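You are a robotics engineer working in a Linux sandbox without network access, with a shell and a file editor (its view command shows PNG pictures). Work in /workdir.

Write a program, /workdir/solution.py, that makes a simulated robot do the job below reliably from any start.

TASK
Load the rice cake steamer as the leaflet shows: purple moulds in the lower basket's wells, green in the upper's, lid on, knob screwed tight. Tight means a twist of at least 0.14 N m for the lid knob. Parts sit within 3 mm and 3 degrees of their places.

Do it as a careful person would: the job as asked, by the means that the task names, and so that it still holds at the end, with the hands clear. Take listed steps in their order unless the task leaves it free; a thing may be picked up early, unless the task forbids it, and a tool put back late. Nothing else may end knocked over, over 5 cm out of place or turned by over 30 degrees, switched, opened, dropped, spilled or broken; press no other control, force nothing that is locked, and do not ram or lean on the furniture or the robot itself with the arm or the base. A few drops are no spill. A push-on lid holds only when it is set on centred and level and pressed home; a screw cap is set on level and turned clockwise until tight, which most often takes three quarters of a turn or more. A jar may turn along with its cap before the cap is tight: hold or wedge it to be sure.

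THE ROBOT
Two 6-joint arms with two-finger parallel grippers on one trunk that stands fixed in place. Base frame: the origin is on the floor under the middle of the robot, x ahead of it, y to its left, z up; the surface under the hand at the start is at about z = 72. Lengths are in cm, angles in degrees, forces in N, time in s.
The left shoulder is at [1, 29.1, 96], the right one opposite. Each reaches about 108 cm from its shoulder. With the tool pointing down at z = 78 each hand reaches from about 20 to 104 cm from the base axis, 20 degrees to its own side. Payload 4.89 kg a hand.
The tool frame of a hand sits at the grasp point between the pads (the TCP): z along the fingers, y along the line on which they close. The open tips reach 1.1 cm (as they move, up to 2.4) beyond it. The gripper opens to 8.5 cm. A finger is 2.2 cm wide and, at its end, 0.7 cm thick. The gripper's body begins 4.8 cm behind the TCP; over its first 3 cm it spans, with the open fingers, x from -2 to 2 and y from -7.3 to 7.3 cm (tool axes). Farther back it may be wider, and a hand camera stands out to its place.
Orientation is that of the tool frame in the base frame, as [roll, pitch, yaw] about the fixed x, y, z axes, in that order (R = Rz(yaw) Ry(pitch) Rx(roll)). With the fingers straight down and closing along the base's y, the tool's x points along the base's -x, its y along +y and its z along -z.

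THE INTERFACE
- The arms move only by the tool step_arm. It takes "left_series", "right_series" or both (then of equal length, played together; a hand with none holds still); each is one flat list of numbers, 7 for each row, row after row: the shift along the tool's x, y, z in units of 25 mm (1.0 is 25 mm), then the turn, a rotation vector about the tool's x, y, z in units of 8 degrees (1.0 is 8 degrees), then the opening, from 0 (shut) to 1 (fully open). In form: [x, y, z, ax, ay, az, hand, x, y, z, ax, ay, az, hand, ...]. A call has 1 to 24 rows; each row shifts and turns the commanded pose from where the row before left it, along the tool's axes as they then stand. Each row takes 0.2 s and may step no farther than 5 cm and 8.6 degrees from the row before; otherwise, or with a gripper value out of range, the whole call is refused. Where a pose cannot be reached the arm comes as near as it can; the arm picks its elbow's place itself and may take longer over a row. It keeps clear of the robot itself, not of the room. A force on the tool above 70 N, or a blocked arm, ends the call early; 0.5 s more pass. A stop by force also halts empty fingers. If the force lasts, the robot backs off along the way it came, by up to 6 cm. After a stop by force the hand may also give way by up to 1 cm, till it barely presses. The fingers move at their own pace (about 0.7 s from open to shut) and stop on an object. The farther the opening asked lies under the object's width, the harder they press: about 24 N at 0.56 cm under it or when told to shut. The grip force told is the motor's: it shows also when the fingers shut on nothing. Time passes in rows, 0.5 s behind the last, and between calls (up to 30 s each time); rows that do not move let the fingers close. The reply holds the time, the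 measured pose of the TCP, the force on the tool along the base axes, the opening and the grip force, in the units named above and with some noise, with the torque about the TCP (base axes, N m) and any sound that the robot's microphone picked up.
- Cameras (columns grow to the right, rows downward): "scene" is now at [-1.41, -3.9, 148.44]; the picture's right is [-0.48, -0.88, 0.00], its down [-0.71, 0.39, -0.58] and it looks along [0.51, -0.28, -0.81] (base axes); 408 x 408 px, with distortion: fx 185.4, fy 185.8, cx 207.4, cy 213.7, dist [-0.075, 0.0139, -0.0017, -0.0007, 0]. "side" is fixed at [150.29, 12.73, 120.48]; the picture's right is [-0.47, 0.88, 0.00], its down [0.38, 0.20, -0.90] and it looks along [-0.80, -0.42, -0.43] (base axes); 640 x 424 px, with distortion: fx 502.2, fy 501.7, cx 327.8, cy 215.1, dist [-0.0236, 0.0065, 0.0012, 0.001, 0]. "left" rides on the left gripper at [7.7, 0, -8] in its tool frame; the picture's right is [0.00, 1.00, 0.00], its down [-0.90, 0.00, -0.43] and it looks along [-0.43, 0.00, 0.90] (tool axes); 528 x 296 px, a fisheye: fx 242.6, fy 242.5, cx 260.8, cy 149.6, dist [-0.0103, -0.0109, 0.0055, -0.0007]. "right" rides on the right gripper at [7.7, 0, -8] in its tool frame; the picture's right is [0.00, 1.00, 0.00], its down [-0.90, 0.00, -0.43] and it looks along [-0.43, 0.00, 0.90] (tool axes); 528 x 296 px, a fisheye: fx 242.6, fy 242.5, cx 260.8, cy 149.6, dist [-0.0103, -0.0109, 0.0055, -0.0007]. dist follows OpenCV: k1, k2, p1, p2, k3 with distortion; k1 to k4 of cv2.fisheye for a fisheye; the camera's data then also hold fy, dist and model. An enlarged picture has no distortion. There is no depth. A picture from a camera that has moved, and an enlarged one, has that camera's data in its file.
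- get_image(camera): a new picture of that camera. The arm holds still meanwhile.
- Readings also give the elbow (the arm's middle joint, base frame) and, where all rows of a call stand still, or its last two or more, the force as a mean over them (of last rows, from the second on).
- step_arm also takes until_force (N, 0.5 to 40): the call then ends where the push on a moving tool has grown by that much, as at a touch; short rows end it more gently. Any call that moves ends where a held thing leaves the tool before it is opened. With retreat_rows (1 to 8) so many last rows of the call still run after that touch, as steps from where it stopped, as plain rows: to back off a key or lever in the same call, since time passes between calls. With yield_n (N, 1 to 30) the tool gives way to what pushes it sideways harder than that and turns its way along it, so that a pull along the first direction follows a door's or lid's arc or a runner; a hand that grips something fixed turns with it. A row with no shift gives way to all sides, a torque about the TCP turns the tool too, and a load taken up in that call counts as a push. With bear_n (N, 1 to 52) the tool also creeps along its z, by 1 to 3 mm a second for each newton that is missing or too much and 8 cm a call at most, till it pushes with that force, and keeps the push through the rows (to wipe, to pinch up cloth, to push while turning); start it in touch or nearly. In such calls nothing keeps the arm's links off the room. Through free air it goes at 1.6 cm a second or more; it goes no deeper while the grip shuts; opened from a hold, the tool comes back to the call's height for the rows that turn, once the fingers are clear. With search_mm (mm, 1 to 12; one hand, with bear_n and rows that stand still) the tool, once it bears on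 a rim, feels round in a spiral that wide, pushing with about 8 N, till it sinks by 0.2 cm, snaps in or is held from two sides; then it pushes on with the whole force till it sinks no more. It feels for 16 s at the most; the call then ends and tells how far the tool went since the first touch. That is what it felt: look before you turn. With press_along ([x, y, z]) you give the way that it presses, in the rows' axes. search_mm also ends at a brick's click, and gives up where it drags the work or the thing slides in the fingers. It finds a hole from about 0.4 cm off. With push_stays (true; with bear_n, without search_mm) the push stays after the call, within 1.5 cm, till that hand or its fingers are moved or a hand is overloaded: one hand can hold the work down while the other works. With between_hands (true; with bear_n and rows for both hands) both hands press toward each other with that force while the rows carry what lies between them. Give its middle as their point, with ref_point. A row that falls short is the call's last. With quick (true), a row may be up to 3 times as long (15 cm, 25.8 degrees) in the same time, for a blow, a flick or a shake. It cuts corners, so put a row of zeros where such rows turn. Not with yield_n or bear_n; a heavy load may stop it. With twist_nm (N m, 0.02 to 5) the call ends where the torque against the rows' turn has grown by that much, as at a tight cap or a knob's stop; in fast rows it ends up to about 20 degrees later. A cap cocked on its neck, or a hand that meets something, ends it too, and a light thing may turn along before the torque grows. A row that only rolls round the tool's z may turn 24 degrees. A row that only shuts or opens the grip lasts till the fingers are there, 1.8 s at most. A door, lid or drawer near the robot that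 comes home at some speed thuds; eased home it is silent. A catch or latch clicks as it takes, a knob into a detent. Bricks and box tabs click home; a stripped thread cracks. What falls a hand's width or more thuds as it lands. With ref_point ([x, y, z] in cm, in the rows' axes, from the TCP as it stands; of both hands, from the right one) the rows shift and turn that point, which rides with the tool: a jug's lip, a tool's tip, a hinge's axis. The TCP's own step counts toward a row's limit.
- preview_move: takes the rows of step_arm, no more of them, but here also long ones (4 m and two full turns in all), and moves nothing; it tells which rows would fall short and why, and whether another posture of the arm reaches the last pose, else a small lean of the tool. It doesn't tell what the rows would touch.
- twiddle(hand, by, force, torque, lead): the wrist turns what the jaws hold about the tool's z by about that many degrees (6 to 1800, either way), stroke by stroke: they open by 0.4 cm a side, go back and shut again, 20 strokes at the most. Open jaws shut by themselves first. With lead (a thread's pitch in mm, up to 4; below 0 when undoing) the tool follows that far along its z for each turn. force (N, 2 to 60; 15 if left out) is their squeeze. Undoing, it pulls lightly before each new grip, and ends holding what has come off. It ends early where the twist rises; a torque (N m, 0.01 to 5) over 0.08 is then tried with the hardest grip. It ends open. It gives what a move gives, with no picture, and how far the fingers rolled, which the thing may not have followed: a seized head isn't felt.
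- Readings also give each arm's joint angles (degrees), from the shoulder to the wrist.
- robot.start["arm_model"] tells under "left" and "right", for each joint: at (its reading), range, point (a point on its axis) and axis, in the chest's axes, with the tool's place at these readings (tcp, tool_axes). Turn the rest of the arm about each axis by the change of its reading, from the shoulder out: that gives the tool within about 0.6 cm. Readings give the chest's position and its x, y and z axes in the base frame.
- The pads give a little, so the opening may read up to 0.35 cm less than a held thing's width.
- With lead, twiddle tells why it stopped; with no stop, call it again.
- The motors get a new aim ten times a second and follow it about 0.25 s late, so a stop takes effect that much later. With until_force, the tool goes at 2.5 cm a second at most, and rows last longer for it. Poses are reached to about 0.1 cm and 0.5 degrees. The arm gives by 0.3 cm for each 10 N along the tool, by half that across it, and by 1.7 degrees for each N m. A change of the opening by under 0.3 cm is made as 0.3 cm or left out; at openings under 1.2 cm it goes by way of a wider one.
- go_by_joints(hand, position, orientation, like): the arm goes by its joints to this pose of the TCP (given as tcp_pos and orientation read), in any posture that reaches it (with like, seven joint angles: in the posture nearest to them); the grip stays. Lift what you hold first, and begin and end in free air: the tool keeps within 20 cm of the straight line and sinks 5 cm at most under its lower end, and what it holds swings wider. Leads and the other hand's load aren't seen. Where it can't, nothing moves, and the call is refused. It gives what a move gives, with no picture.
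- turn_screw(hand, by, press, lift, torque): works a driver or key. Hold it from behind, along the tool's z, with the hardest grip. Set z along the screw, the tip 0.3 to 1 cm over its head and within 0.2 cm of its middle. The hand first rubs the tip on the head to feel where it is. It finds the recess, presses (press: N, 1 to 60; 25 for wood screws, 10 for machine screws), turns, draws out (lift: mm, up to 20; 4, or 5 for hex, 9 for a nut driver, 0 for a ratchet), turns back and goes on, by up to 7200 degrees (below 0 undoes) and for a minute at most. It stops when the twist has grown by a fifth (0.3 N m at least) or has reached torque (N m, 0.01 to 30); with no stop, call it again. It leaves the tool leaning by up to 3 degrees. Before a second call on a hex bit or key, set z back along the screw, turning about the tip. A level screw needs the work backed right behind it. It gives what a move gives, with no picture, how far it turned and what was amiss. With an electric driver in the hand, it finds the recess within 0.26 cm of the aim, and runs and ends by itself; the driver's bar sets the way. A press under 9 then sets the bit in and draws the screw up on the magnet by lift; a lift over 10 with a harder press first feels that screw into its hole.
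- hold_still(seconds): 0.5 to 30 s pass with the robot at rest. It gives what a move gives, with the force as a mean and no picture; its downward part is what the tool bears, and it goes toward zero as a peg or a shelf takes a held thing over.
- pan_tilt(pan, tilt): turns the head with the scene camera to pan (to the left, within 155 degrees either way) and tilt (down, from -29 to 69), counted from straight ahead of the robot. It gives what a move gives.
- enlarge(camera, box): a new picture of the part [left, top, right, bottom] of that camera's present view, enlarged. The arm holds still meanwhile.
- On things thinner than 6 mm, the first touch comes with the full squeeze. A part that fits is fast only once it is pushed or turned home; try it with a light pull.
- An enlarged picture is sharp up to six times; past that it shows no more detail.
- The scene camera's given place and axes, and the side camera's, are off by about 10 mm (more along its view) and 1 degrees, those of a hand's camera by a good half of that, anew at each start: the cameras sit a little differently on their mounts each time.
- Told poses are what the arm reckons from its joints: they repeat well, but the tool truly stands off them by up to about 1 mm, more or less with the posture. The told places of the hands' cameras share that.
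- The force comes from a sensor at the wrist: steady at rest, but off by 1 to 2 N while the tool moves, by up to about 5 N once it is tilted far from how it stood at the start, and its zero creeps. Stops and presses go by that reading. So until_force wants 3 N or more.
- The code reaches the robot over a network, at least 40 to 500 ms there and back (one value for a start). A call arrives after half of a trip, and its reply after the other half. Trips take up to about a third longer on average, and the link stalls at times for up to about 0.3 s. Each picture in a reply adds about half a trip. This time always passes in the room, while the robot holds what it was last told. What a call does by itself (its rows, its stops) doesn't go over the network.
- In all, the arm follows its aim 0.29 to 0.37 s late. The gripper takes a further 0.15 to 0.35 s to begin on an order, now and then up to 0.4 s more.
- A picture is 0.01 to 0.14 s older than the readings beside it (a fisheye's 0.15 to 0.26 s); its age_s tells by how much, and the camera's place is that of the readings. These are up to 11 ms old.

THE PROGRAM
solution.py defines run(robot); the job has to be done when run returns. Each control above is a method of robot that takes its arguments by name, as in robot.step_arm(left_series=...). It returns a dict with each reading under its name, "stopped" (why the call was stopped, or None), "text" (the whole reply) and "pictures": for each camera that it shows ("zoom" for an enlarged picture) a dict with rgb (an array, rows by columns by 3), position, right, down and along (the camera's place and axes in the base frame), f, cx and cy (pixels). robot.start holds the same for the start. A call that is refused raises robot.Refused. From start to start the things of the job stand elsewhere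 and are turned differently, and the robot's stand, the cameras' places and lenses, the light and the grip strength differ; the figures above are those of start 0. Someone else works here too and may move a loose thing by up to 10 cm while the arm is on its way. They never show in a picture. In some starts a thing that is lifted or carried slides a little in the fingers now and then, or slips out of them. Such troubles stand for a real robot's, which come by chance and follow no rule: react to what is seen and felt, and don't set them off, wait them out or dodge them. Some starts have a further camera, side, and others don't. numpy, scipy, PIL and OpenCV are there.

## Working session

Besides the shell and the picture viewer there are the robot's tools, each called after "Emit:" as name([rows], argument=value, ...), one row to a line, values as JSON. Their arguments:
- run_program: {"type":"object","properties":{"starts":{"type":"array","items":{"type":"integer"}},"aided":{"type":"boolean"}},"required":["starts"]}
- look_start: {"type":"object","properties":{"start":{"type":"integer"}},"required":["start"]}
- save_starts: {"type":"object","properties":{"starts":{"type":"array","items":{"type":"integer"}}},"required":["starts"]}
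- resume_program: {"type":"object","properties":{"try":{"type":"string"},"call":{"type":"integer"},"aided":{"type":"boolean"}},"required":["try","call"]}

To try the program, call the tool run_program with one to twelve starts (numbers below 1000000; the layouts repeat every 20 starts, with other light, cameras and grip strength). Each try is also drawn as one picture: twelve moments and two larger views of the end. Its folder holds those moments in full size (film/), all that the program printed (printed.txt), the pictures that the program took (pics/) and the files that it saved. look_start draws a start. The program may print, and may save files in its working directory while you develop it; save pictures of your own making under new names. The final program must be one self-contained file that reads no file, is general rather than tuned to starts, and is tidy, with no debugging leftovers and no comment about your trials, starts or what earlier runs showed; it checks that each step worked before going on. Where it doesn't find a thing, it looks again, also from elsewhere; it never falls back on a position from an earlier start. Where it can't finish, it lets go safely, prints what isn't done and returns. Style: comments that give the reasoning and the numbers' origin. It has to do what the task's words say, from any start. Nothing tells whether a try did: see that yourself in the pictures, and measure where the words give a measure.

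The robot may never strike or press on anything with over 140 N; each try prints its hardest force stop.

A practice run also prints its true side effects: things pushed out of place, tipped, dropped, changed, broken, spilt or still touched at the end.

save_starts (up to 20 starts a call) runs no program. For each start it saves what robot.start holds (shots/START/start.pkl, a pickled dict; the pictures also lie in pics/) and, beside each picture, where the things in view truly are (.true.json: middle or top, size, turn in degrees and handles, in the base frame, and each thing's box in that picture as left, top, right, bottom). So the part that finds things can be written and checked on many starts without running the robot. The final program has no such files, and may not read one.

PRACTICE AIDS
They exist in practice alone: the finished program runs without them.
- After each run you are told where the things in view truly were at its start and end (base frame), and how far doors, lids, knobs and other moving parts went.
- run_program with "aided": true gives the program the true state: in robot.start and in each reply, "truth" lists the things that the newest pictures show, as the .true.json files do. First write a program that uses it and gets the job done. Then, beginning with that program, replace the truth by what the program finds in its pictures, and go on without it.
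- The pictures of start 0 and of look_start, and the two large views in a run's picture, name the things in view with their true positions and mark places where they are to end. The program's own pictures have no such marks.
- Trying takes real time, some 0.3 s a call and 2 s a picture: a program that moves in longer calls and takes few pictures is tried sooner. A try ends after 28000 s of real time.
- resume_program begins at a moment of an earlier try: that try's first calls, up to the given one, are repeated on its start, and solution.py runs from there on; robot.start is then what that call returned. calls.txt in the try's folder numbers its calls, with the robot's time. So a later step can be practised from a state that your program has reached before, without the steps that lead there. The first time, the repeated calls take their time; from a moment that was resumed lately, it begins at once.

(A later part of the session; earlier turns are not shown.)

View /workdir/runs/045_start414/film.png

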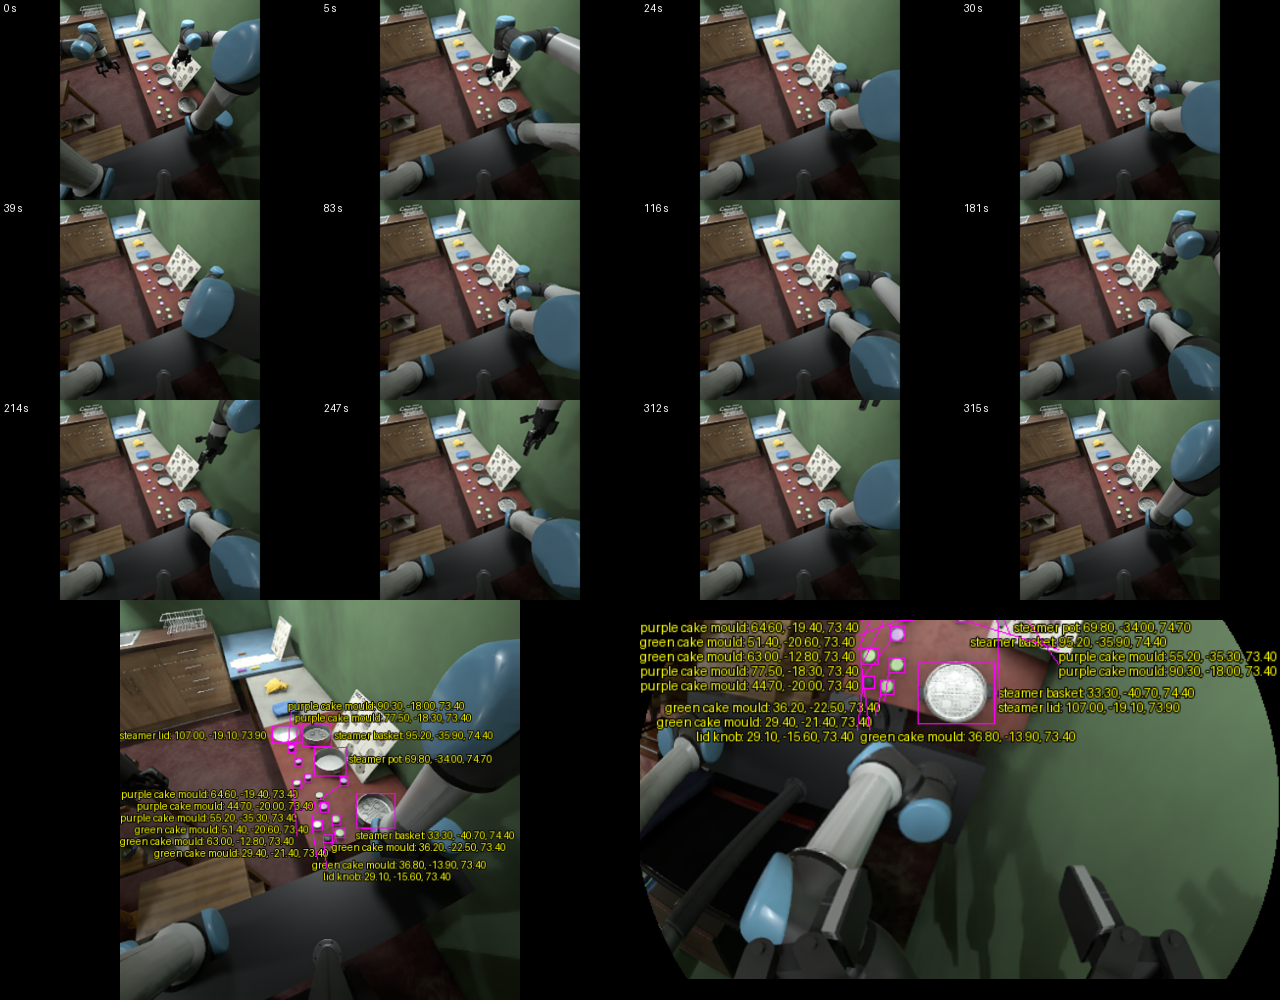

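```bash
cd /workdir; cat src/d_scout.py
```

```text
# ---------------------------------------------------------------------------------------------
# Looking

WIDE = [113, 0, 409, 296]       # the largest square of the hand camera's picture: 80 degrees
SWEEPS = (0, 9, -7)             # sideways offsets of the lines from which the table is searched
LOOKING_LEANS = (0, 15, -15, 30, -30, -45)
SURVEY_HEIGHT = 108.0           # the hand passes 7 cm over the leaflet, the tallest thing here


def agree(one, other, within):
    """Are two poses this close, and turned apart by less than two thirds of what is allowed?"""
    return span(one.p - other.p) < within and abs(wrap(one.yaw - other.yaw)) < 2.0


class Scout:
    """Moves the hand camera about and keeps the model of the room up to date."""

    def __init__(self, robot):
        self.robot = robot
        self.arm = Arm(robot, 'right')
        self.room = Room()
        self.mount = Pose()         # the camera's errors of place and of colour
        self.gains = None
        self.held = None            # the part in the hand; its pose is then in the tool frame
        self.held_width = 0.0
        self.lost = []              # parts that fell or were not met, at their last known poses
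        self.dropped = False        # has anything fallen since the wells were last checked?
        self.lens = robot.start['pictures']['right']
        self.lens_pose = self.arm.pose.inverse() * camera_pose(self.lens)

    def hand(self):
        """Balls for the hand and what it holds."""
        if self.held is None:
            return hand_balls(self.arm.opening)
        return np.vstack([hand_balls(self.held_width), balls(self.held.points, 0.3)])

    def check(self, stopped=None):
        """After a move: is the part still in the hand, and did the arm get there?"""
        if self.held and abs(self.arm.width - self.held_width) > 0.3:
            fallen = Part(self.held.kind, self.arm.pose * self.held.pose)
            if self.arm.width < max(self.held_width - 1.5, 0.2):
                self.lost.append(fallen)
                self.held, self.dropped = None, True
                raise Trouble(f'the {fallen} slipped from the fingers')
            self.held_width = self.arm.width
            raise Trouble(f'the {fallen} has shifted in the fingers')
        if stopped:
            raise Trouble(f'the arm stopped ({stopped})')

    def travel_to_any(self, goals):
        """Go to the first of some poses that there is a free way to. Gives that pose, or None."""
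        for goal in islice(goals, 12):
            way = self.room.route(self.arm.aim, goal, self.hand(), self.held and self.held.pose)
            if way:
                self.check(self.arm.move(way))
                return goal
        return None

    def travel(self, goal):
        if not self.travel_to_any([goal]):
            raise Trouble('there is no free way for the arm')

    def turning_cost(self, tool):
        """In half turns. The last joint has ends, so it may have to go the long way round."""
        now, then = posture(self.arm.aim), posture(tool)
        roll = abs(then.roll - now.roll) if now and then else 0.0
        return max(np.linalg.norm(turn_vector(tool.R @ self.arm.aim.R.T)), roll) / 180

    def look(self, points=None):
        """A picture: the widest, or one enlarged round some points."""
        box = WIDE
        if points is not None:
            q = (self.arm.pose * self.lens_pose).inverse()(points)
            # In the fisheye, the distance from the middle grows with the angle.
            uv = q[:, :2] * (self.lens['f'] * np.arctan2(span(q), q[:, 2]) / span(q))[:, None]
            uv += (self.lens['cx'], self.lens['cy'])
            size = int(np.clip(np.ptp(uv, axis=0).max() + 30, 100, 296))
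            corner = np.clip((uv.min(axis=0) + uv.max(axis=0) - size) / 2,
                             0, np.array(self.lens['rgb'].shape[1::-1]) - size)
            box = [int(v) for v in (*corner, *(corner + size))]
        picture = self.robot.enlarge(camera='right', box=box)['pictures']['zoom']
        if self.gains is None:
            self.gains = white_balance(picture['rgb'])
        return View(picture, self.arm.pose, self.arm.width, self.mount, self.gains)

    def point_camera(self, point, distance, slant=0.0, earlier=()):
        """Aim the camera at a point from a slant off plumb, and from where no earlier view was."""
        hand, solids = self.hand(), self.room.solids()
        # A held basket hangs to one side of the fingers, and the camera has to look past it.
        past = -1.4 * self.held.pose.p[1] if self.held else 0.0
        choices = []
        for yaw, lean in product(range(0, 360, 30), (0,) if self.held else LOOKING_LEANS):
            # A held part is kept upright.
            axes = turn(yaw * UP) @ self.held.pose.R.T if self.held else hand_axes(yaw, lean)
            # The line of sight runs 15 degrees off the tool's axis, well before the fingers.
            for aside in (0, 7, -7):
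                sight = axes @ (-0.27 * distance, past + aside, distance)
                tool = Pose(point - sight - axes @ CAMERA_PLACE, axes)
                cost = self.turning_cost(tool) + abs(aside) / 5 + abs(lean) / 40
                cost += abs(angle_between(sight, -UP) - max(slant, 15)) / 12
                line = balls(np.linspace(point - 0.2 * sight, point - sight, 9), 1.5)
                cost += 5 * (self.room.clearance(line, solids) < 0)
                for view in earlier:
                    apart = angle_between(sight, point - view.camera.p)
                    cost += max(3 - apart / max(slant / 2, 8), 0)
                choices.append((cost, tool))
        tools = (tool for _, tool in sorted(choices, key=lambda choice: choice[0]))
        if not self.travel_to_any(t for t in tools if self.room.room_for(t, hand, solids) > 2.0):
            raise Trouble('there is no place to look from')

    def look_at(self, point, distance, slant=0.0, earlier=(), size=None):
        """A picture of a point, enlarged to `size` all round it if that is given."""
        self.point_camera(point, distance, slant, earlier)
        return self.look(size and point + size * heading(np.arange(0, 360, 45)))

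    # -- getting to know the place --------------------------------------------------------------

    def update_room(self, view):
        """Strike out loose parts where a view shows bare table, and enter the ones it shows."""
        room = self.room
        for part in list(room.loose):
            # Only its top is sure to show in its own colour, and only from well above.
            top = part.pose(0.8 * HEIGHT[part.kind] * UP)
            if room.stands(part) and angle_between(view.camera.p - top, UP) < 50:
                shown = view.sample('is thing', square_grid(0.5 * RADIUS[part.kind], 0.3) + top)
                if np.isfinite(shown).mean() > 0.8 and np.nanmean(shown) < 0.4:
                    room.loose.remove(part)
        for part in room.stack:
            view.hide(part.points)
        for part in detect(view, room.table):
            if self.plausible(part):
                room.note(part)

    def plausible(self, part):
        """Not a print on the leaflet, a second pot, or a handle taken for the knob."""
        room = self.room
        if room.leaflet is not None:
            x, y, _ = room.leaflet.inverse()(part.pose.p)
            if y < -LEAFLET_DEPTH or (y < 0 and abs(x) < LEAFLET_WIDTH / 2):
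                return False
        pans = [other for other in room.loose + room.stack if other.kind in PANS]
        handles = [pan.pose((x, 0, 0)) for pan in pans for x in (-9.4, 9.4)]
        if part.kind == 'knob' and any(span(handle - part.pose.p) < 2.6 for handle in handles):
            return False
        return not any(part.kind == 'pot' or span(other.pose.p - part.pose.p) < PAN_RADIUS
                       for other in room.stack)

    def nearest(self, kind, point):
        parts = [part for part in self.room.loose if part.kind == kind]
        return min(parts, key=lambda part: span(part.pose.p - point), default=None)

    def park_left_arm(self):
        """The right arm reaches everything, so the left one only makes room."""
        left = Arm(self.robot, 'left')
        high = left.aim.raised(max(SURVEY_HEIGHT - left.aim.p[2], 0))
        aside = Pose((45, 32, high.p[2]), high.R)
        self.check(left.move(between(left.aim, high, 4.5) + between(high, aside, 4.5)))

    def sweep(self, offset):
        """Pictures along the right arm's side of the table, from near to far."""
        self.arm.opening = FULL_OPENING
        for x in (38, 54, 70, 84):
            self.travel(Pose((x, -28 + offset, SURVEY_HEIGHT), hand_axes(0)))
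            yield self.look()

    def calibrate(self, basket):
        """Measure the camera's mount and the table's height on a basket's steam holes.

        Turning about the plumb line shows the mount's sideways error; leaning shows the rest.
        """
        toward = bearing(basket.pose.p - ARM_BASE) - 15
        for _ in range(3):
            sightings = []
            for yaw, lean in ((0, 0), (90, 0), (150, -25), (30, 15), (-70, -25), (-150, 0)):
                hand, solids = self.hand(), self.room.solids()
                # The arm or the leaflet may call for another side or a longer distance.
                turned = (hand_axes(toward + yaw + more, lean) for more in (0, 25, -25, 50, -50))
                tools = (Pose(basket.pose.p - axes @ (CAMERA_PLACE + (-0.3 * d, 0, d)), axes)
                         for axes in turned for d in (22, 27, 33))
                free = (tool for tool in tools if self.room.room_for(tool, hand, solids) > 2.0)
                if not self.travel_to_any(free):
                    continue
                view = self.look()
                self.update_room(view)
                basket = self.nearest('basket', basket.pose.p) or basket
                pose, holes, pixels = fit_holes(view, basket.pose, LOOSE)
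                if len(holes) > 60:
                    sightings.append((view, holes, pixels))
                    seen = pose
            if len(sightings) >= 4:
                mount, pose, misfit = fit_mount(sightings, seen)
                if misfit < 0.12:       # else the basket was moved meanwhile
                    self.mount, self.room.table = mount, pose.p[2]
                    return [view for view, _, _ in sightings]
            toward += 25
        raise Trouble('the hand camera could not be calibrated')

    def survey(self):
        """Find the pot, the leaflet and the loose parts, and calibrate the camera."""
        self.room = room = Room()
        views = []
        for offset in SWEEPS:       # further sweeps only if something is not found
            for view in self.sweep(offset):
                views.append(view)
                self.update_room(view)
            pot = max((part for part in room.loose if part.kind == 'pot'),
                      key=lambda part: part.weight, default=None)
            room.leaflet = pot and find_leaflet(views[-4:], pot.pose)
            if room.leaflet and self.nearest('basket', HUB):
                break
        else:
            raise Trouble('the pot, a basket or the leaflet was not found')
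        views += self.calibrate(self.nearest('basket', HUB))
        room.loose = []
        for view in views:
            view.remount(self.mount)
            self.update_room(view)
        room.leaflet = find_leaflet(views, Pose(np.r_[pot.pose.p[:2], room.table])) or room.leaflet
        room.stack = [self.nearest('pot', pot.pose.p) or pot]
        room.loose = [part for part in room.loose if part.kind != 'pot']
        footprints = np.vstack([part.points[:, :2] for part in room.loose + room.stack])
        room.ground = cv2.convexHull(np.float32(footprints))[:, 0]

    # -- the stack ------------------------------------------------------------------------------

    def top(self):
        """The topmost of pot, baskets and lid."""
        return [part for part in self.room.stack if part.kind in LARGE][-1]

    def refit(self, view, part):
        """A part's pose in a view, from a guess that is close; None if it is not there."""
        if part.kind == 'basket':
            pose, holes, _ = fit_holes(view, part.pose)
            return pose if len(holes) >= 30 else None
        reach = 1.5 if part.kind in LARGE else 0.7
        pose, support = fit_edges([view], part.kind, part.pose, ON_LEVEL, reach)
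        if support < 0.55:
            return None
        if part.kind == 'pot':
            yaw = handle_yaw([view], pose)
            if yaw is None:
                return None
            # Of the handle line's two senses, the one whose odd well (+y) faces the leaflet.
            behind = self.room.leaflet.p - pose.p
            pose = upright(pose.p, yaw + 180 * (heading(yaw + 90) @ behind < 0))
        return pose

    def shift_stack(self, pose):
        """The top part is seen at this pose; what lies under and in it has moved along."""
        top = self.top().pose
        change = upright(pose.p, pose.yaw) * upright(top.p, top.yaw).inverse()
        for part in self.room.stack:
            part.pose = change * part.pose

    def sight_top(self, pose):
        """Enter a close look at the top part. If it differs from the others, all has moved."""
        before = self.top().mean_pose
        if not agree(pose, before, 0.25):       # the arm's error of 1 mm each way, and the fit's
            for part in self.room.stack:
                part.sightings = [pose * before.inverse() * seen for seen in part.sightings]
        self.top().sightings.append(pose)
        self.shift_stack(pose)

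    def locate_stack(self, earlier=()):
        """Look at the stack from above; if it has been moved, from higher up and other sides."""
        top, views = self.top(), list(earlier)
        rim = EDGES[top.kind][0].height * UP
        for distance in (22, 22, 32, 32, 26):
            view = self.look_at(top.pose(rim), distance, earlier=views[-2:])
            if self.held:
                view.hide(view.tool(self.held.points), 0.3)
            pose = self.refit(view, top)
            if pose and distance < 30:
                self.sight_top(pose)
                return view
            views.append(view)
            discs = [place for place, _ in find_discs(view, top.pose(rim)[2])
                     if span(place - top.pose.p) < 13]
            if discs:
                place = min(discs, key=lambda place: span(place - top.pose.p))
                self.shift_stack(Pose(np.r_[place[:2], top.pose.p[2]], top.pose.R))
        raise Trouble('the pot was not found again')

    def cover_seat(self):
        """Where the next basket or the lid belongs: on the top part, its handles over the pot's."""
        top, pot = self.top().mean_pose, self.room.stack[0].mean_pose
        yaw = top.yaw + np.clip(wrap(pot.yaw - top.yaw) / 2, -1, 1)
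        return upright(top.p + (HEIGHT[self.top().kind] - NESTING) * UP, yaw)

    def centred(self, pose, most=0.2):
        """A pose shifted by as much as the top part is off the pot's axis.

        Seats and wells have 2 mm of play, which keeps the storeys' small errors from adding up.
        """
        offset = (self.room.stack[0].mean_pose.p - self.top().mean_pose.p) * (1, 1, 0)
        return pose.raised(most / max(span(offset), most), offset)

    # -- parts that are not where they were -----------------------------------------------------

    def strays(self, view, kind):
        """Patches of a part's colour that no known part explains, as (middle, outline)."""
        room, top = self.room, self.top()
        for part in room.loose + room.stack:
            if FAMILY[part.kind] == FAMILY[kind]:
                for piece in pieces(part.kind):
                    view.hide(part.pose(piece), 0.3)
        wedge = [(x, y, z) for x in (-LEAFLET_WIDTH / 2, LEAFLET_WIDTH / 2)
                 for y, z in ((0, 0), (-LEAFLET_DEPTH, 0), (-LEAFLET_SETBACK, LEAFLET_HEIGHT))]
        view.hide(room.leaflet(wedge), 1.0)
        if kind == 'knob' and top.kind == 'lid':
            view.clear_lid(top)
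        found = []
        for outline in find_patches(view, kind, view.camera.p[2] - room.table - 5):
            # It is on the table, unless the line of sight goes into the top of the stack first.
            pixel = (outline.min(axis=0) + outline.max(axis=0)) / 2
            floor, level = top.pose.raised(HEIGHT[top.kind] - NESTING), 0.7 * HEIGHT[kind]
            if span(view.trace_back(pixel, floor, NESTING)) > PAN_RADIUS:
                floor = Pose(room.table * UP)
            elif kind in COLOURS:
                floor = top.pose.raised(FLOOR)
                if span(view.trace_back(pixel, floor, level)) > PAN_RADIUS - 1:
                    continue        # a mirror image in the basket's wall
            middle = floor(view.trace_back(pixel, floor, level)) - 0.2 * HEIGHT[kind] * UP
            # Farther out it is something beside the table. Only small parts roll far.
            outside = -cv2.pointPolygonTest(room.ground, tuple(map(float, middle[:2])), True)
            if (outside < (3 if kind in LARGE else 15) and span(middle - ARM_BASE) < FARTHEST
                    and fits_size(view, outline, kind, middle)):
                found.append((middle, outline))
        return found

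    def nearest_stray(self, view, kind, point, within):
        found = [stray for stray in self.strays(view, kind) if span(stray[0] - point) < within]
        return min(found, key=lambda stray: span(stray[0] - point), default=(None, None))

    def lying_on_stack(self, view, lost):
        """The pose of a basket or lid that has fallen flat onto the stack, else None."""
        seat = self.cover_seat().raised(NESTING / 2)       # between seated and lying on the rim
        if lost.kind not in LARGE or span(lost.pose.p - seat.p) > PAN_RADIUS:
            return None
        if lost.kind == 'basket':
            guess = upright(np.r_[lost.pose.p[:2], seat.p[2]], lost.pose.yaw)
            pose, holes, _ = fit_holes(view, guess, LOOSE)
            found = len(holes) > 60
        else:
            # The basket's rim is a circle of steel too, so many short fits beat one long one.
            fits = [fit_edges([view], 'lid', seat * Pose(offset), ANY_HEIGHT, 0.6)
                    for offset in square_grid(6.0, 1.0).reshape(-1, 3)]
            pose, support = max(fits, key=lambda fit: fit[1])
            _note('  on stack', pose.p - seat.p, support)
            off_centre = span(pose.p - seat.p) > 1
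            found = support > 0.6 and (off_centre or not self.refit(view, self.top()))
        return pose if found and abs(pose.p[2] - seat.p[2]) < 1.5 else None

    def measure_stray(self, kind, middle):
        """A part's pose, however it lies, from its outlines seen from several sides; or None."""
        table, large = self.room.table, kind in LARGE
        sightings, views = [], []
        while len(sightings) < 3 + large and len(views) < 5 + large:
            view = self.look_at(middle, 36 if large else 22, 28, views, None if large else 5.0)
            views.append(view)
            _, outline = self.nearest_stray(view, kind, middle, 3 + RADIUS[kind])
            if outline is not None:
                sightings.append((view, outline))
        pose = fit_stray(sightings, kind, middle, table) if len(sightings) >= 2 else None
        # Outlines give a small part's tilt to 10 degrees, and it cannot rest at under 45.
        if pose and pose.tilt < (4 if large else 20) and abs(pose.p[2] - table) < 0.5:
            return upright(np.r_[Part(kind, pose).middle[:2], table], pose.yaw)
        return pose

    def track_down(self, lost):
        """Look for a part round its last known place, and enter it in the room again."""
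        room, views = self.room, []
        self.arm.opening = FULL_OPENING
        for distance in (32, 36, 42):
            views.append(self.look_at(np.r_[lost.middle[:2], room.table + 5], distance, 0, views))
            pose = self.lying_on_stack(views[-1], lost)
            if pose:
                break
            middle, _ = self.nearest_stray(views[-1], lost.kind, lost.middle, 0.8 * distance)
            if middle is not None:
                pose = self.measure_stray(lost.kind, middle)
                break
        if pose:
            room.loose.append(Part(lost.kind, pose, 9.0))
            room.loose[-1].tried = lost.tried
        else:       # next to something grey, steel has no outline of its own, but its rim shows
            self.update_room(views[0])

    def find(self, kind):
        """A loose part of this kind: one that has fallen if there is any, else the farthest.

        There is only one lid and one knob, so of those the surest sighting is taken.
        """
        def rank(part):
            merit = part.weight if kind in ('lid', 'knob') else span(part.pose.p - ARM_BASE)
            return not self.room.stands(part), merit

        views = (view for offset in SWEEPS for view in self.sweep(offset))
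        while True:
            while self.lost:
                self.track_down(self.lost.pop())
            parts = [part for part in self.room.loose if part.kind == kind]
            if parts:
                return max(parts, key=rank)
            view = next(views, None)
            if view is None:
                raise Trouble(f'no {name(kind)} was found')
            self.lost += [Part(kind, Pose(middle)) for middle, _ in self.strays(view, kind)[:2]]
```

```bash
cd /workdir; cat src/c_arm.py
```

```text
# ---------------------------------------------------------------------------------------------
# The arm. Its measures come from robot.start["arm_model"].

ARM_BASE = np.array([6.0, -42.0, 96.0])     # on the first axis, at the shoulder's height
UPPER_ARM, FOREARM, SIDE_OFFSET, WRIST, HAND_LENGTH = 42.5, 39.2, 13.4, 10.0, 24.2
SHOULDER_RADIUS = 8.5                       # the robot keeps the hand this far from the housing
HUB = ARM_BASE + (55.0, 22.0, 0.0)          # the middle of its reach; detours bend toward it
FARTHEST = 108.0                            # from there, with the hand leaning outward
FULL_OPENING = 8.5
FINGERTIP = 2.4                             # the nearly shut fingers reach this far past the TCP


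# The middles of the shoulder's housing, the elbow and the wrist's three joints; the last angle.
Posture = namedtuple('Posture', 'shoulder elbow knuckle heel wrist roll')


def posture(tool):
    """How the arm stands with its tool at a pose; None if that is out of reach.

    The arm stays in the posture that it starts in: elbow up, wrist hanging. A little is kept in
    hand at each limit that preview_move tells of: the last joint ends at 175 degrees, at an elbow
    bend of 159 the wrist meets the shoulder, 65 degrees out of the arm's plane the hand meets the
    wrist, and 11 cm from the robot's middle the elbow meets its body.
    """
    along = tool.R[:, 2]
    wrist = tool.p - HAND_LENGTH * along
    out = wrist - ARM_BASE
    if span(out) < 1.5 * SIDE_OFFSET:       # nearer in, the first joint has to whirl round
        return None
    swing = bearing(out) - np.degrees(np.arcsin(SIDE_OFFSET / span(out)))
    ahead, left = heading(swing), heading(swing + 90)
    link = np.cross(along, left)
    link /= np.linalg.norm(link)
    knuckle = wrist - WRIST * link - SIDE_OFFSET * left
    forward, up = (knuckle - ARM_BASE) @ ahead, knuckle[2] - ARM_BASE[2]
    cosine = (forward ** 2 + up ** 2 - UPPER_ARM ** 2 - FOREARM ** 2) / (2 * UPPER_ARM * FOREARM)
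    bend = np.arccos(np.clip(cosine, -1, 1))
    roll = np.degrees(np.arctan2(np.cross(-link, tool.R[:, 0]) @ along, -link @ tool.R[:, 0]))
    slope = np.arctan2(up, forward) + np.arctan2(np.sin(bend), UPPER_ARM / FOREARM + np.cos(bend))
    elbow = ARM_BASE + UPPER_ARM * (np.cos(slope) * ahead + np.sin(slope) * UP)
    if (not 12 < np.degrees(bend) < 156 or abs(roll) > 171 or abs(along @ left) > 0.86
            or elbow[1] > -14):
        return None
    aside = SIDE_OFFSET * left
    return Posture(ARM_BASE + aside, elbow, knuckle, knuckle + aside, wrist, roll)


def balls(points, radius):
    return np.insert(np.reshape(points, (-1, 3)).astype(float), 3, radius, axis=1)


def hand_balls(opening):
    """Balls (x, y, z, radius) that fill the fingers, the gripper and the camera; tool frame."""
    y = opening / 2
    finger = np.vstack([
        balls(box_corners((-0.8, 0, 0.8), (y + 0.35,), (2.05, 1.45, 0.85)), 0.37),
        balls(box_corners((-0.55, 0.55), (y + 0.7,), (0.0, -0.9)), 0.72),
        balls(box_corners((-0.7, 0.7), (y + 1.3,), (-2.3,)), 1.2),
        balls(box_corners((-0.7, 0.7), (0.6 * y + 2.7,), (-4.3, -6.3)), 1.7)])
    # The link on a finger's outside swings out to 7.3 cm, and is still at 6.3 with the hand shut.
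    link = np.linspace((y + 2.6, -2.6 - 0.3 * y), (5.6 + 0.17 * y, -6.3 - 0.56 * y), 5)
    finger = np.vstack([finger, balls([(x, *place) for x in (-0.7, 0.7) for place in link], 0.75)])
    body = [(0, 0, -9.0, 4.2), (0, 0, -11.5, 4.5), (0, 0, -14.0, 4.8), (0, 0, -19.0, 4.8)]
    camera = [(4.5, 0, -11.0, 2.8), (8.2, 0, -9.0, 3.0)]
    socket = balls(box_corners((-4.5,), (-1.2, 1.2), (-9.7, -11.7)), 2.1)   # opposite the camera
    return np.vstack([finger, finger * (1, -1, 1, 1), body, camera, socket])


def link_balls(arm):
    """Balls along the forearm and the wrist's housings, 1 cm too large; base frame."""
    return np.vstack([balls(np.linspace(arm.elbow, arm.knuckle, 11), 6.9),
                      balls(np.linspace(arm.knuckle, arm.heel, 4), 6.2),
                      balls(np.linspace(1.2 * arm.heel - 0.2 * arm.wrist, arm.wrist, 4), 6.2)])


def between(start, goal, step, spin_axis=UP, long_way=False):
    """Poses from start (left out) to goal, at most `step` and 8 degrees apart.

    The turn is split into a spin about an axis of the tool frame and the least swing of that
    axis, so that a held part whose own axis it is stays level.
    """
    before, after = start.R @ spin_axis, goal.R @ spin_axis
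    normal = np.cross(before, after)
    sine = np.linalg.norm(normal)
    swing = normal / max(sine, 1e-9) * np.degrees(np.arctan2(sine, before @ after))
    spin = turn_vector(start.R.T @ turn(-swing) @ goal.R) @ spin_axis
    if long_way:
        spin -= np.copysign(360.0, spin)
    count = int(np.ceil(max(np.linalg.norm(goal.p - start.p) / step,
                            np.hypot(spin, np.linalg.norm(swing)) / 8, 1)))
    return [Pose(start.p + t * (goal.p - start.p),
                 turn(t * swing) @ start.R @ turn(t * spin * spin_axis))
            for t in np.arange(1, count + 1) / count]


class Arm:
    """Moves one hand through poses of the base frame."""

    def __init__(self, robot, side):
        self.robot, self.side, self.reading = robot, side, robot.start
        self.aim = self.pose            # rows are relative, so the commanded pose is tracked here
        self.opening = min(self.width, FULL_OPENING)

    def read(self, key):
        return np.array(self.reading[f'{self.side}_{key}'], float)

    @property
    def pose(self):
        axes = Rotation.from_euler('xyz', self.read('orientation'), degrees=True).as_matrix()
        return Pose(self.read('tcp_pos'), axes)

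    @property
    def width(self):
        return float(self.read('gripper_width'))

    def play(self, poses, **options):
        """One row for each pose. Gives the reason if the robot stopped early, else None."""
        for first in range(0, len(poses), 24):
            rows = poses[first:first + 24]
            series = []
            for before, pose in zip([self.aim] + rows, rows):
                row = before.inverse() * pose
                series += [*(row.p / 2.5), *(turn_vector(row.R) / 8), self.opening / FULL_OPENING]
            options[self.side + '_series'] = [float(value) for value in series]
            try:
                self.reading = self.robot.step_arm(**options)
            except self.robot.Refused as refusal:
                raise Trouble(f'a move was refused ({refusal})') from refusal
            self.aim = rows[-1]
            if self.reading['stopped']:
                break
        if self.reading['stopped'] or 'bear_n' in options:     # the robot has moved the aim itself
            self.aim = self.pose
        return self.reading['stopped']

    def move(self, poses, **options):
        """Play poses in free air, and come to rest so that a picture will be sharp."""
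        stopped = self.play(poses + poses[-1:], **options)
        # The robot reaches its aim to 0.1 cm and 0.5 degrees. Following the readings only in
        # part averages that out of the tracked aim; a larger gap means that it fell short.
        pose = self.pose
        shift, rotation = pose.p - self.aim.p, turn_vector(pose.R @ self.aim.R.T)
        short = np.linalg.norm(shift) > 0.6 or np.linalg.norm(rotation) > 2.5
        _note('short', shift, rotation, self.reading['text'][:700].replace('\n', ' | ')) if short else None
        self.aim = pose if short else self.aim.nudged(np.r_[0.5 * shift, 0.25 * rotation])
        return stopped or ('it fell short of its aim' if short else None)

    def straight(self, goal, step=2.0, **options):
        return self.move(between(self.aim, goal, step), **options)

    def feel(self, goal, step=0.15, force=4.0):
        """Creep straight to a pose, till a touch. Gives how far before it the touch came."""
        back = self.aim.p - goal.p
        if not self.play(between(self.aim, goal, step), until_force=force):
            return None
        # The command stays on the rows' line, as far along as the tool got.
        back /= np.linalg.norm(back)
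        left = (self.pose.p - goal.p) @ back
        self.aim = goal.raised(left, back)
        return left

    def roll(self, angle, step, **options):
        """Turn the hand about its own axis; with the fingers down, that is clockwise."""
        angles = np.linspace(0, angle, round(angle / step) + 1)[1:]
        return self.play([self.aim * upright((0, 0, 0), a) for a in angles], **options)

    def grip(self, opening):
        """Set the fingers and wait for them. Gives the width that they end at."""
        self.opening = min(opening, FULL_OPENING)
        self.play([self.aim])
        return self.width

    def ease_off(self, opening):
        """Open the fingers after a push. That leaves the commanded pose up to 6 mm under the tool,
        which shows only in a move; so the hand goes up by as much and takes its bearings anew."""
        self.grip(opening)
        self.play([self.aim.raised(0.6)] * 2)
        self.aim = self.pose


# ---------------------------------------------------------------------------------------------
# What stands where, and the ways between

def climb(track, spare, height_cost):
    """The cheapest heights along a track of poses, by a shortest-path search; None if blocked."""
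    start, goal = track[0], track[-1]
    heights = np.arange(min(start.p[2], goal.p[2]), max(start.p[2], goal.p[2]) + 20, 1.4)

    def pose_at(i, k):
        return track[i].raised(heights[k] - track[i].p[2])

    first = (0, np.abs(heights - start.p[2]).argmin())
    last = (len(track) - 1, np.abs(heights - goal.p[2]).argmin())
    queue, before = [(0.0, first, first, True)], {}
    while queue:
        cost, node, parent, checked = heapq.heappop(queue)
        if node in before:
            continue
        if not checked:
            a, b = pose_at(*parent), goal if node == last else pose_at(*node)
            gaps = [spare(Pose((a.p + b.p) / 2, b.R)), spare(b)]
            if None not in gaps:        # 2 cm of room are wanted, as the arm cuts corners
                heapq.heappush(queue, (cost + 3 * max(2.0 - min(gaps), 0), node, parent, True))
            continue
        before[node] = parent
        if node == last:
            way = [goal]
            while (node := before[node]) != first:
                way.insert(0, pose_at(*node))
            return way
        for di, dk in product((0, 1), range(-2, 3)):
            i, k = node[0] + di, node[1] + dk
            if i < len(track) and 0 <= k < len(heights) and (i, k) not in before:
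                step_cost = 1 + 0.03 * dk ** 2 + height_cost * k
                heapq.heappush(queue, (cost + step_cost, (i, k), node, False))
    return None


def grope(start, goal, spare, axis):
    """For tight corners: grow ways from both ends toward random poses till two of them meet."""
    chance, line = np.random.default_rng(0), between(start, goal, 5.0, axis)
    from_start, from_goal = [[start]], [[goal]]

    def extend(ways, target):
        way = min(ways, key=lambda way: np.linalg.norm(way[-1].p - target.p)
                  + 20 * np.linalg.norm(way[-1].R - target.R))
        for pose in between(way[-1], target, 1.0, axis):
            if spare(pose) is None:
                return None
            way = way + [pose]
            ways.append(way)
        return way

    for spread in np.linspace(0.3, 1.0, 600):
        target = line[chance.integers(len(line))].raised(10 * spread)
        target = target.nudged(spread * chance.normal(0, (10, 10, 6, 25, 25, 40)))
        first, second = extend(from_start, target), extend(from_goal, target)
        if first and second:
            return first[1:] + second[-2::-1]
    return None


class Room:
    def __init__(self):
        self.table = TABLE_GUESS
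        self.leaflet = None
        self.loose = []         # parts on the table
        self.stack = []         # the pot and what has been built on it, moulds included
        self.ground = None      # an outline round the parts' first places: surely table

    def note(self, part):
        """Enter a sighting. Of two that overlap the better one holds, unless the part has moved."""
        for other in list(self.loose):
            gap = span(other.middle - part.middle)
            if gap < 0.8 * (RADIUS[other.kind] + RADIUS[part.kind]):
                moved = other.kind == part.kind and gap > 1.5
                if other.weight >= part.weight and not moved:
                    return
                self.loose.remove(other)
        self.loose.append(part)

    def stands(self, part):
        """Is it upright on the table?"""
        return not part.askew and abs(part.pose.p[2] - self.table) < 0.1

    def solids(self, skip=()):
        parts = [part for part in self.loose + self.stack if part not in skip]
        return np.vstack([part.solids() for part in parts] + [np.zeros((0, 6))])

    def clearance(self, shape, solids):
        """The least gap between some balls and the solids, the leaflet and the wall behind it."""
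        points, radii = shape[:, :3], shape[:, 3]
        distance = span(points[:, None, :2] - solids[:, :2])
        sideways = np.maximum(solids[:, 2] - distance, distance - solids[:, 3])
        upward = np.maximum(solids[:, 4] - points[:, 2:], points[:, 2:] - solids[:, 5])
        gaps = np.hypot(np.maximum(sideways, 0), np.maximum(upward, 0)).min(axis=1, initial=99.0)
        if self.leaflet is not None:
            x, y, z = self.leaflet.inverse()(points).T
            lean = np.arctan2(LEAFLET_SETBACK, LEAFLET_HEIGHT)
            # The leaflet is a wedge. A knob may roll right up to it, so little is kept in hand.
            wedge = np.max([np.abs(x) - LEAFLET_WIDTH / 2, z - LEAFLET_HEIGHT,
                            y * np.cos(lean) + z * np.sin(lean)], axis=0) - 0.3
            gaps = np.min([gaps, wedge, y + LEAFLET_DEPTH + 2.0], axis=0)
        # The table's height is known so well that a third of the usual gap will do.
        return min((gaps - radii).min(), 3 * (points[:, 2] - radii - self.table).min())

    def free_spots(self, radius):
        """Places on the table for a disc of this radius, each with the margin left round it."""
        low, high = self.ground.min(axis=0), self.ground.max(axis=0)
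        solids, to_leaflet = self.solids(), self.leaflet.inverse()
        for x, y in product(np.arange(low[0], high[0], 1.0), np.arange(low[1], high[1], 1.0)):
            spot = np.array([x, y, self.table])
            aside, before, _ = to_leaflet(spot)
            free = min((span(solids[:, :2] - spot[:2]) - solids[:, 3]).min(),
                       np.hypot(max(abs(aside) - LEAFLET_WIDTH / 2, 0), max(before, 0)))
            inside = cv2.pointPolygonTest(self.ground, (x, y), True)
            if free > radius + 0.5 and inside > 0.6 * radius:
                yield spot, free - radius

    def room_for(self, tool, hand, solids):
        """The clearance of the whole arm with a hand of these balls; -1 if it is out of reach."""
        joints = posture(tool)
        if joints is None:
            return -1.0
        shape = np.column_stack([tool(hand[:, :3]), hand[:, 3]])
        to_shoulder = np.linalg.norm(shape[:, :3] - joints.shoulder, axis=1) - shape[:, 3]
        return min(self.clearance(np.vstack([shape, link_balls(joints)]), solids),
                   to_shoulder.min() - SHOULDER_RADIUS)

    def route(self, start, goal, hand, load=None):
        """Poses of a free way from start to goal, or None. With a load (a pose in the tool frame),
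        the way keeps it level and low, so that it has not far to fall."""
        solids, step = self.solids(), 3.0 if load else 3.5
        axis = load.R[:, 2] if load and (start * load).tilt < 10 else UP
        ends = [(end.p, self.room_for(end, hand, solids) - 0.15) for end in (start, goal)]

        def spare(pose):
            """The clearance, or None if it is too small. Only near the ends may it be under 0.7."""
            gap = self.room_for(pose, hand, solids)
            least = min(0.7, *(there + 0.1 * np.linalg.norm(pose.p - end) for end, there in ends))
            return gap if gap > max(least, -0.9) else None

        for detour, long_way in product((0, 1), (False, True)):
            track = [start] + between(start, goal, step / (1 + detour), axis, long_way)
            bulge = detour * (HUB - (start.p + goal.p) / 2) / 2
            shares = np.sin(np.linspace(0, np.pi, len(track)))
            track = [pose.raised(share, bulge * (1, 1, 0)) for pose, share in zip(track, shares)]
            if span(np.diff([pose.p for pose in track], axis=0)).max() < 3.55:
                way = climb(track, spare, 0.1 if load else 0.0)
                if way:
                    return way
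        return grope(start, goal, spare, axis)
```

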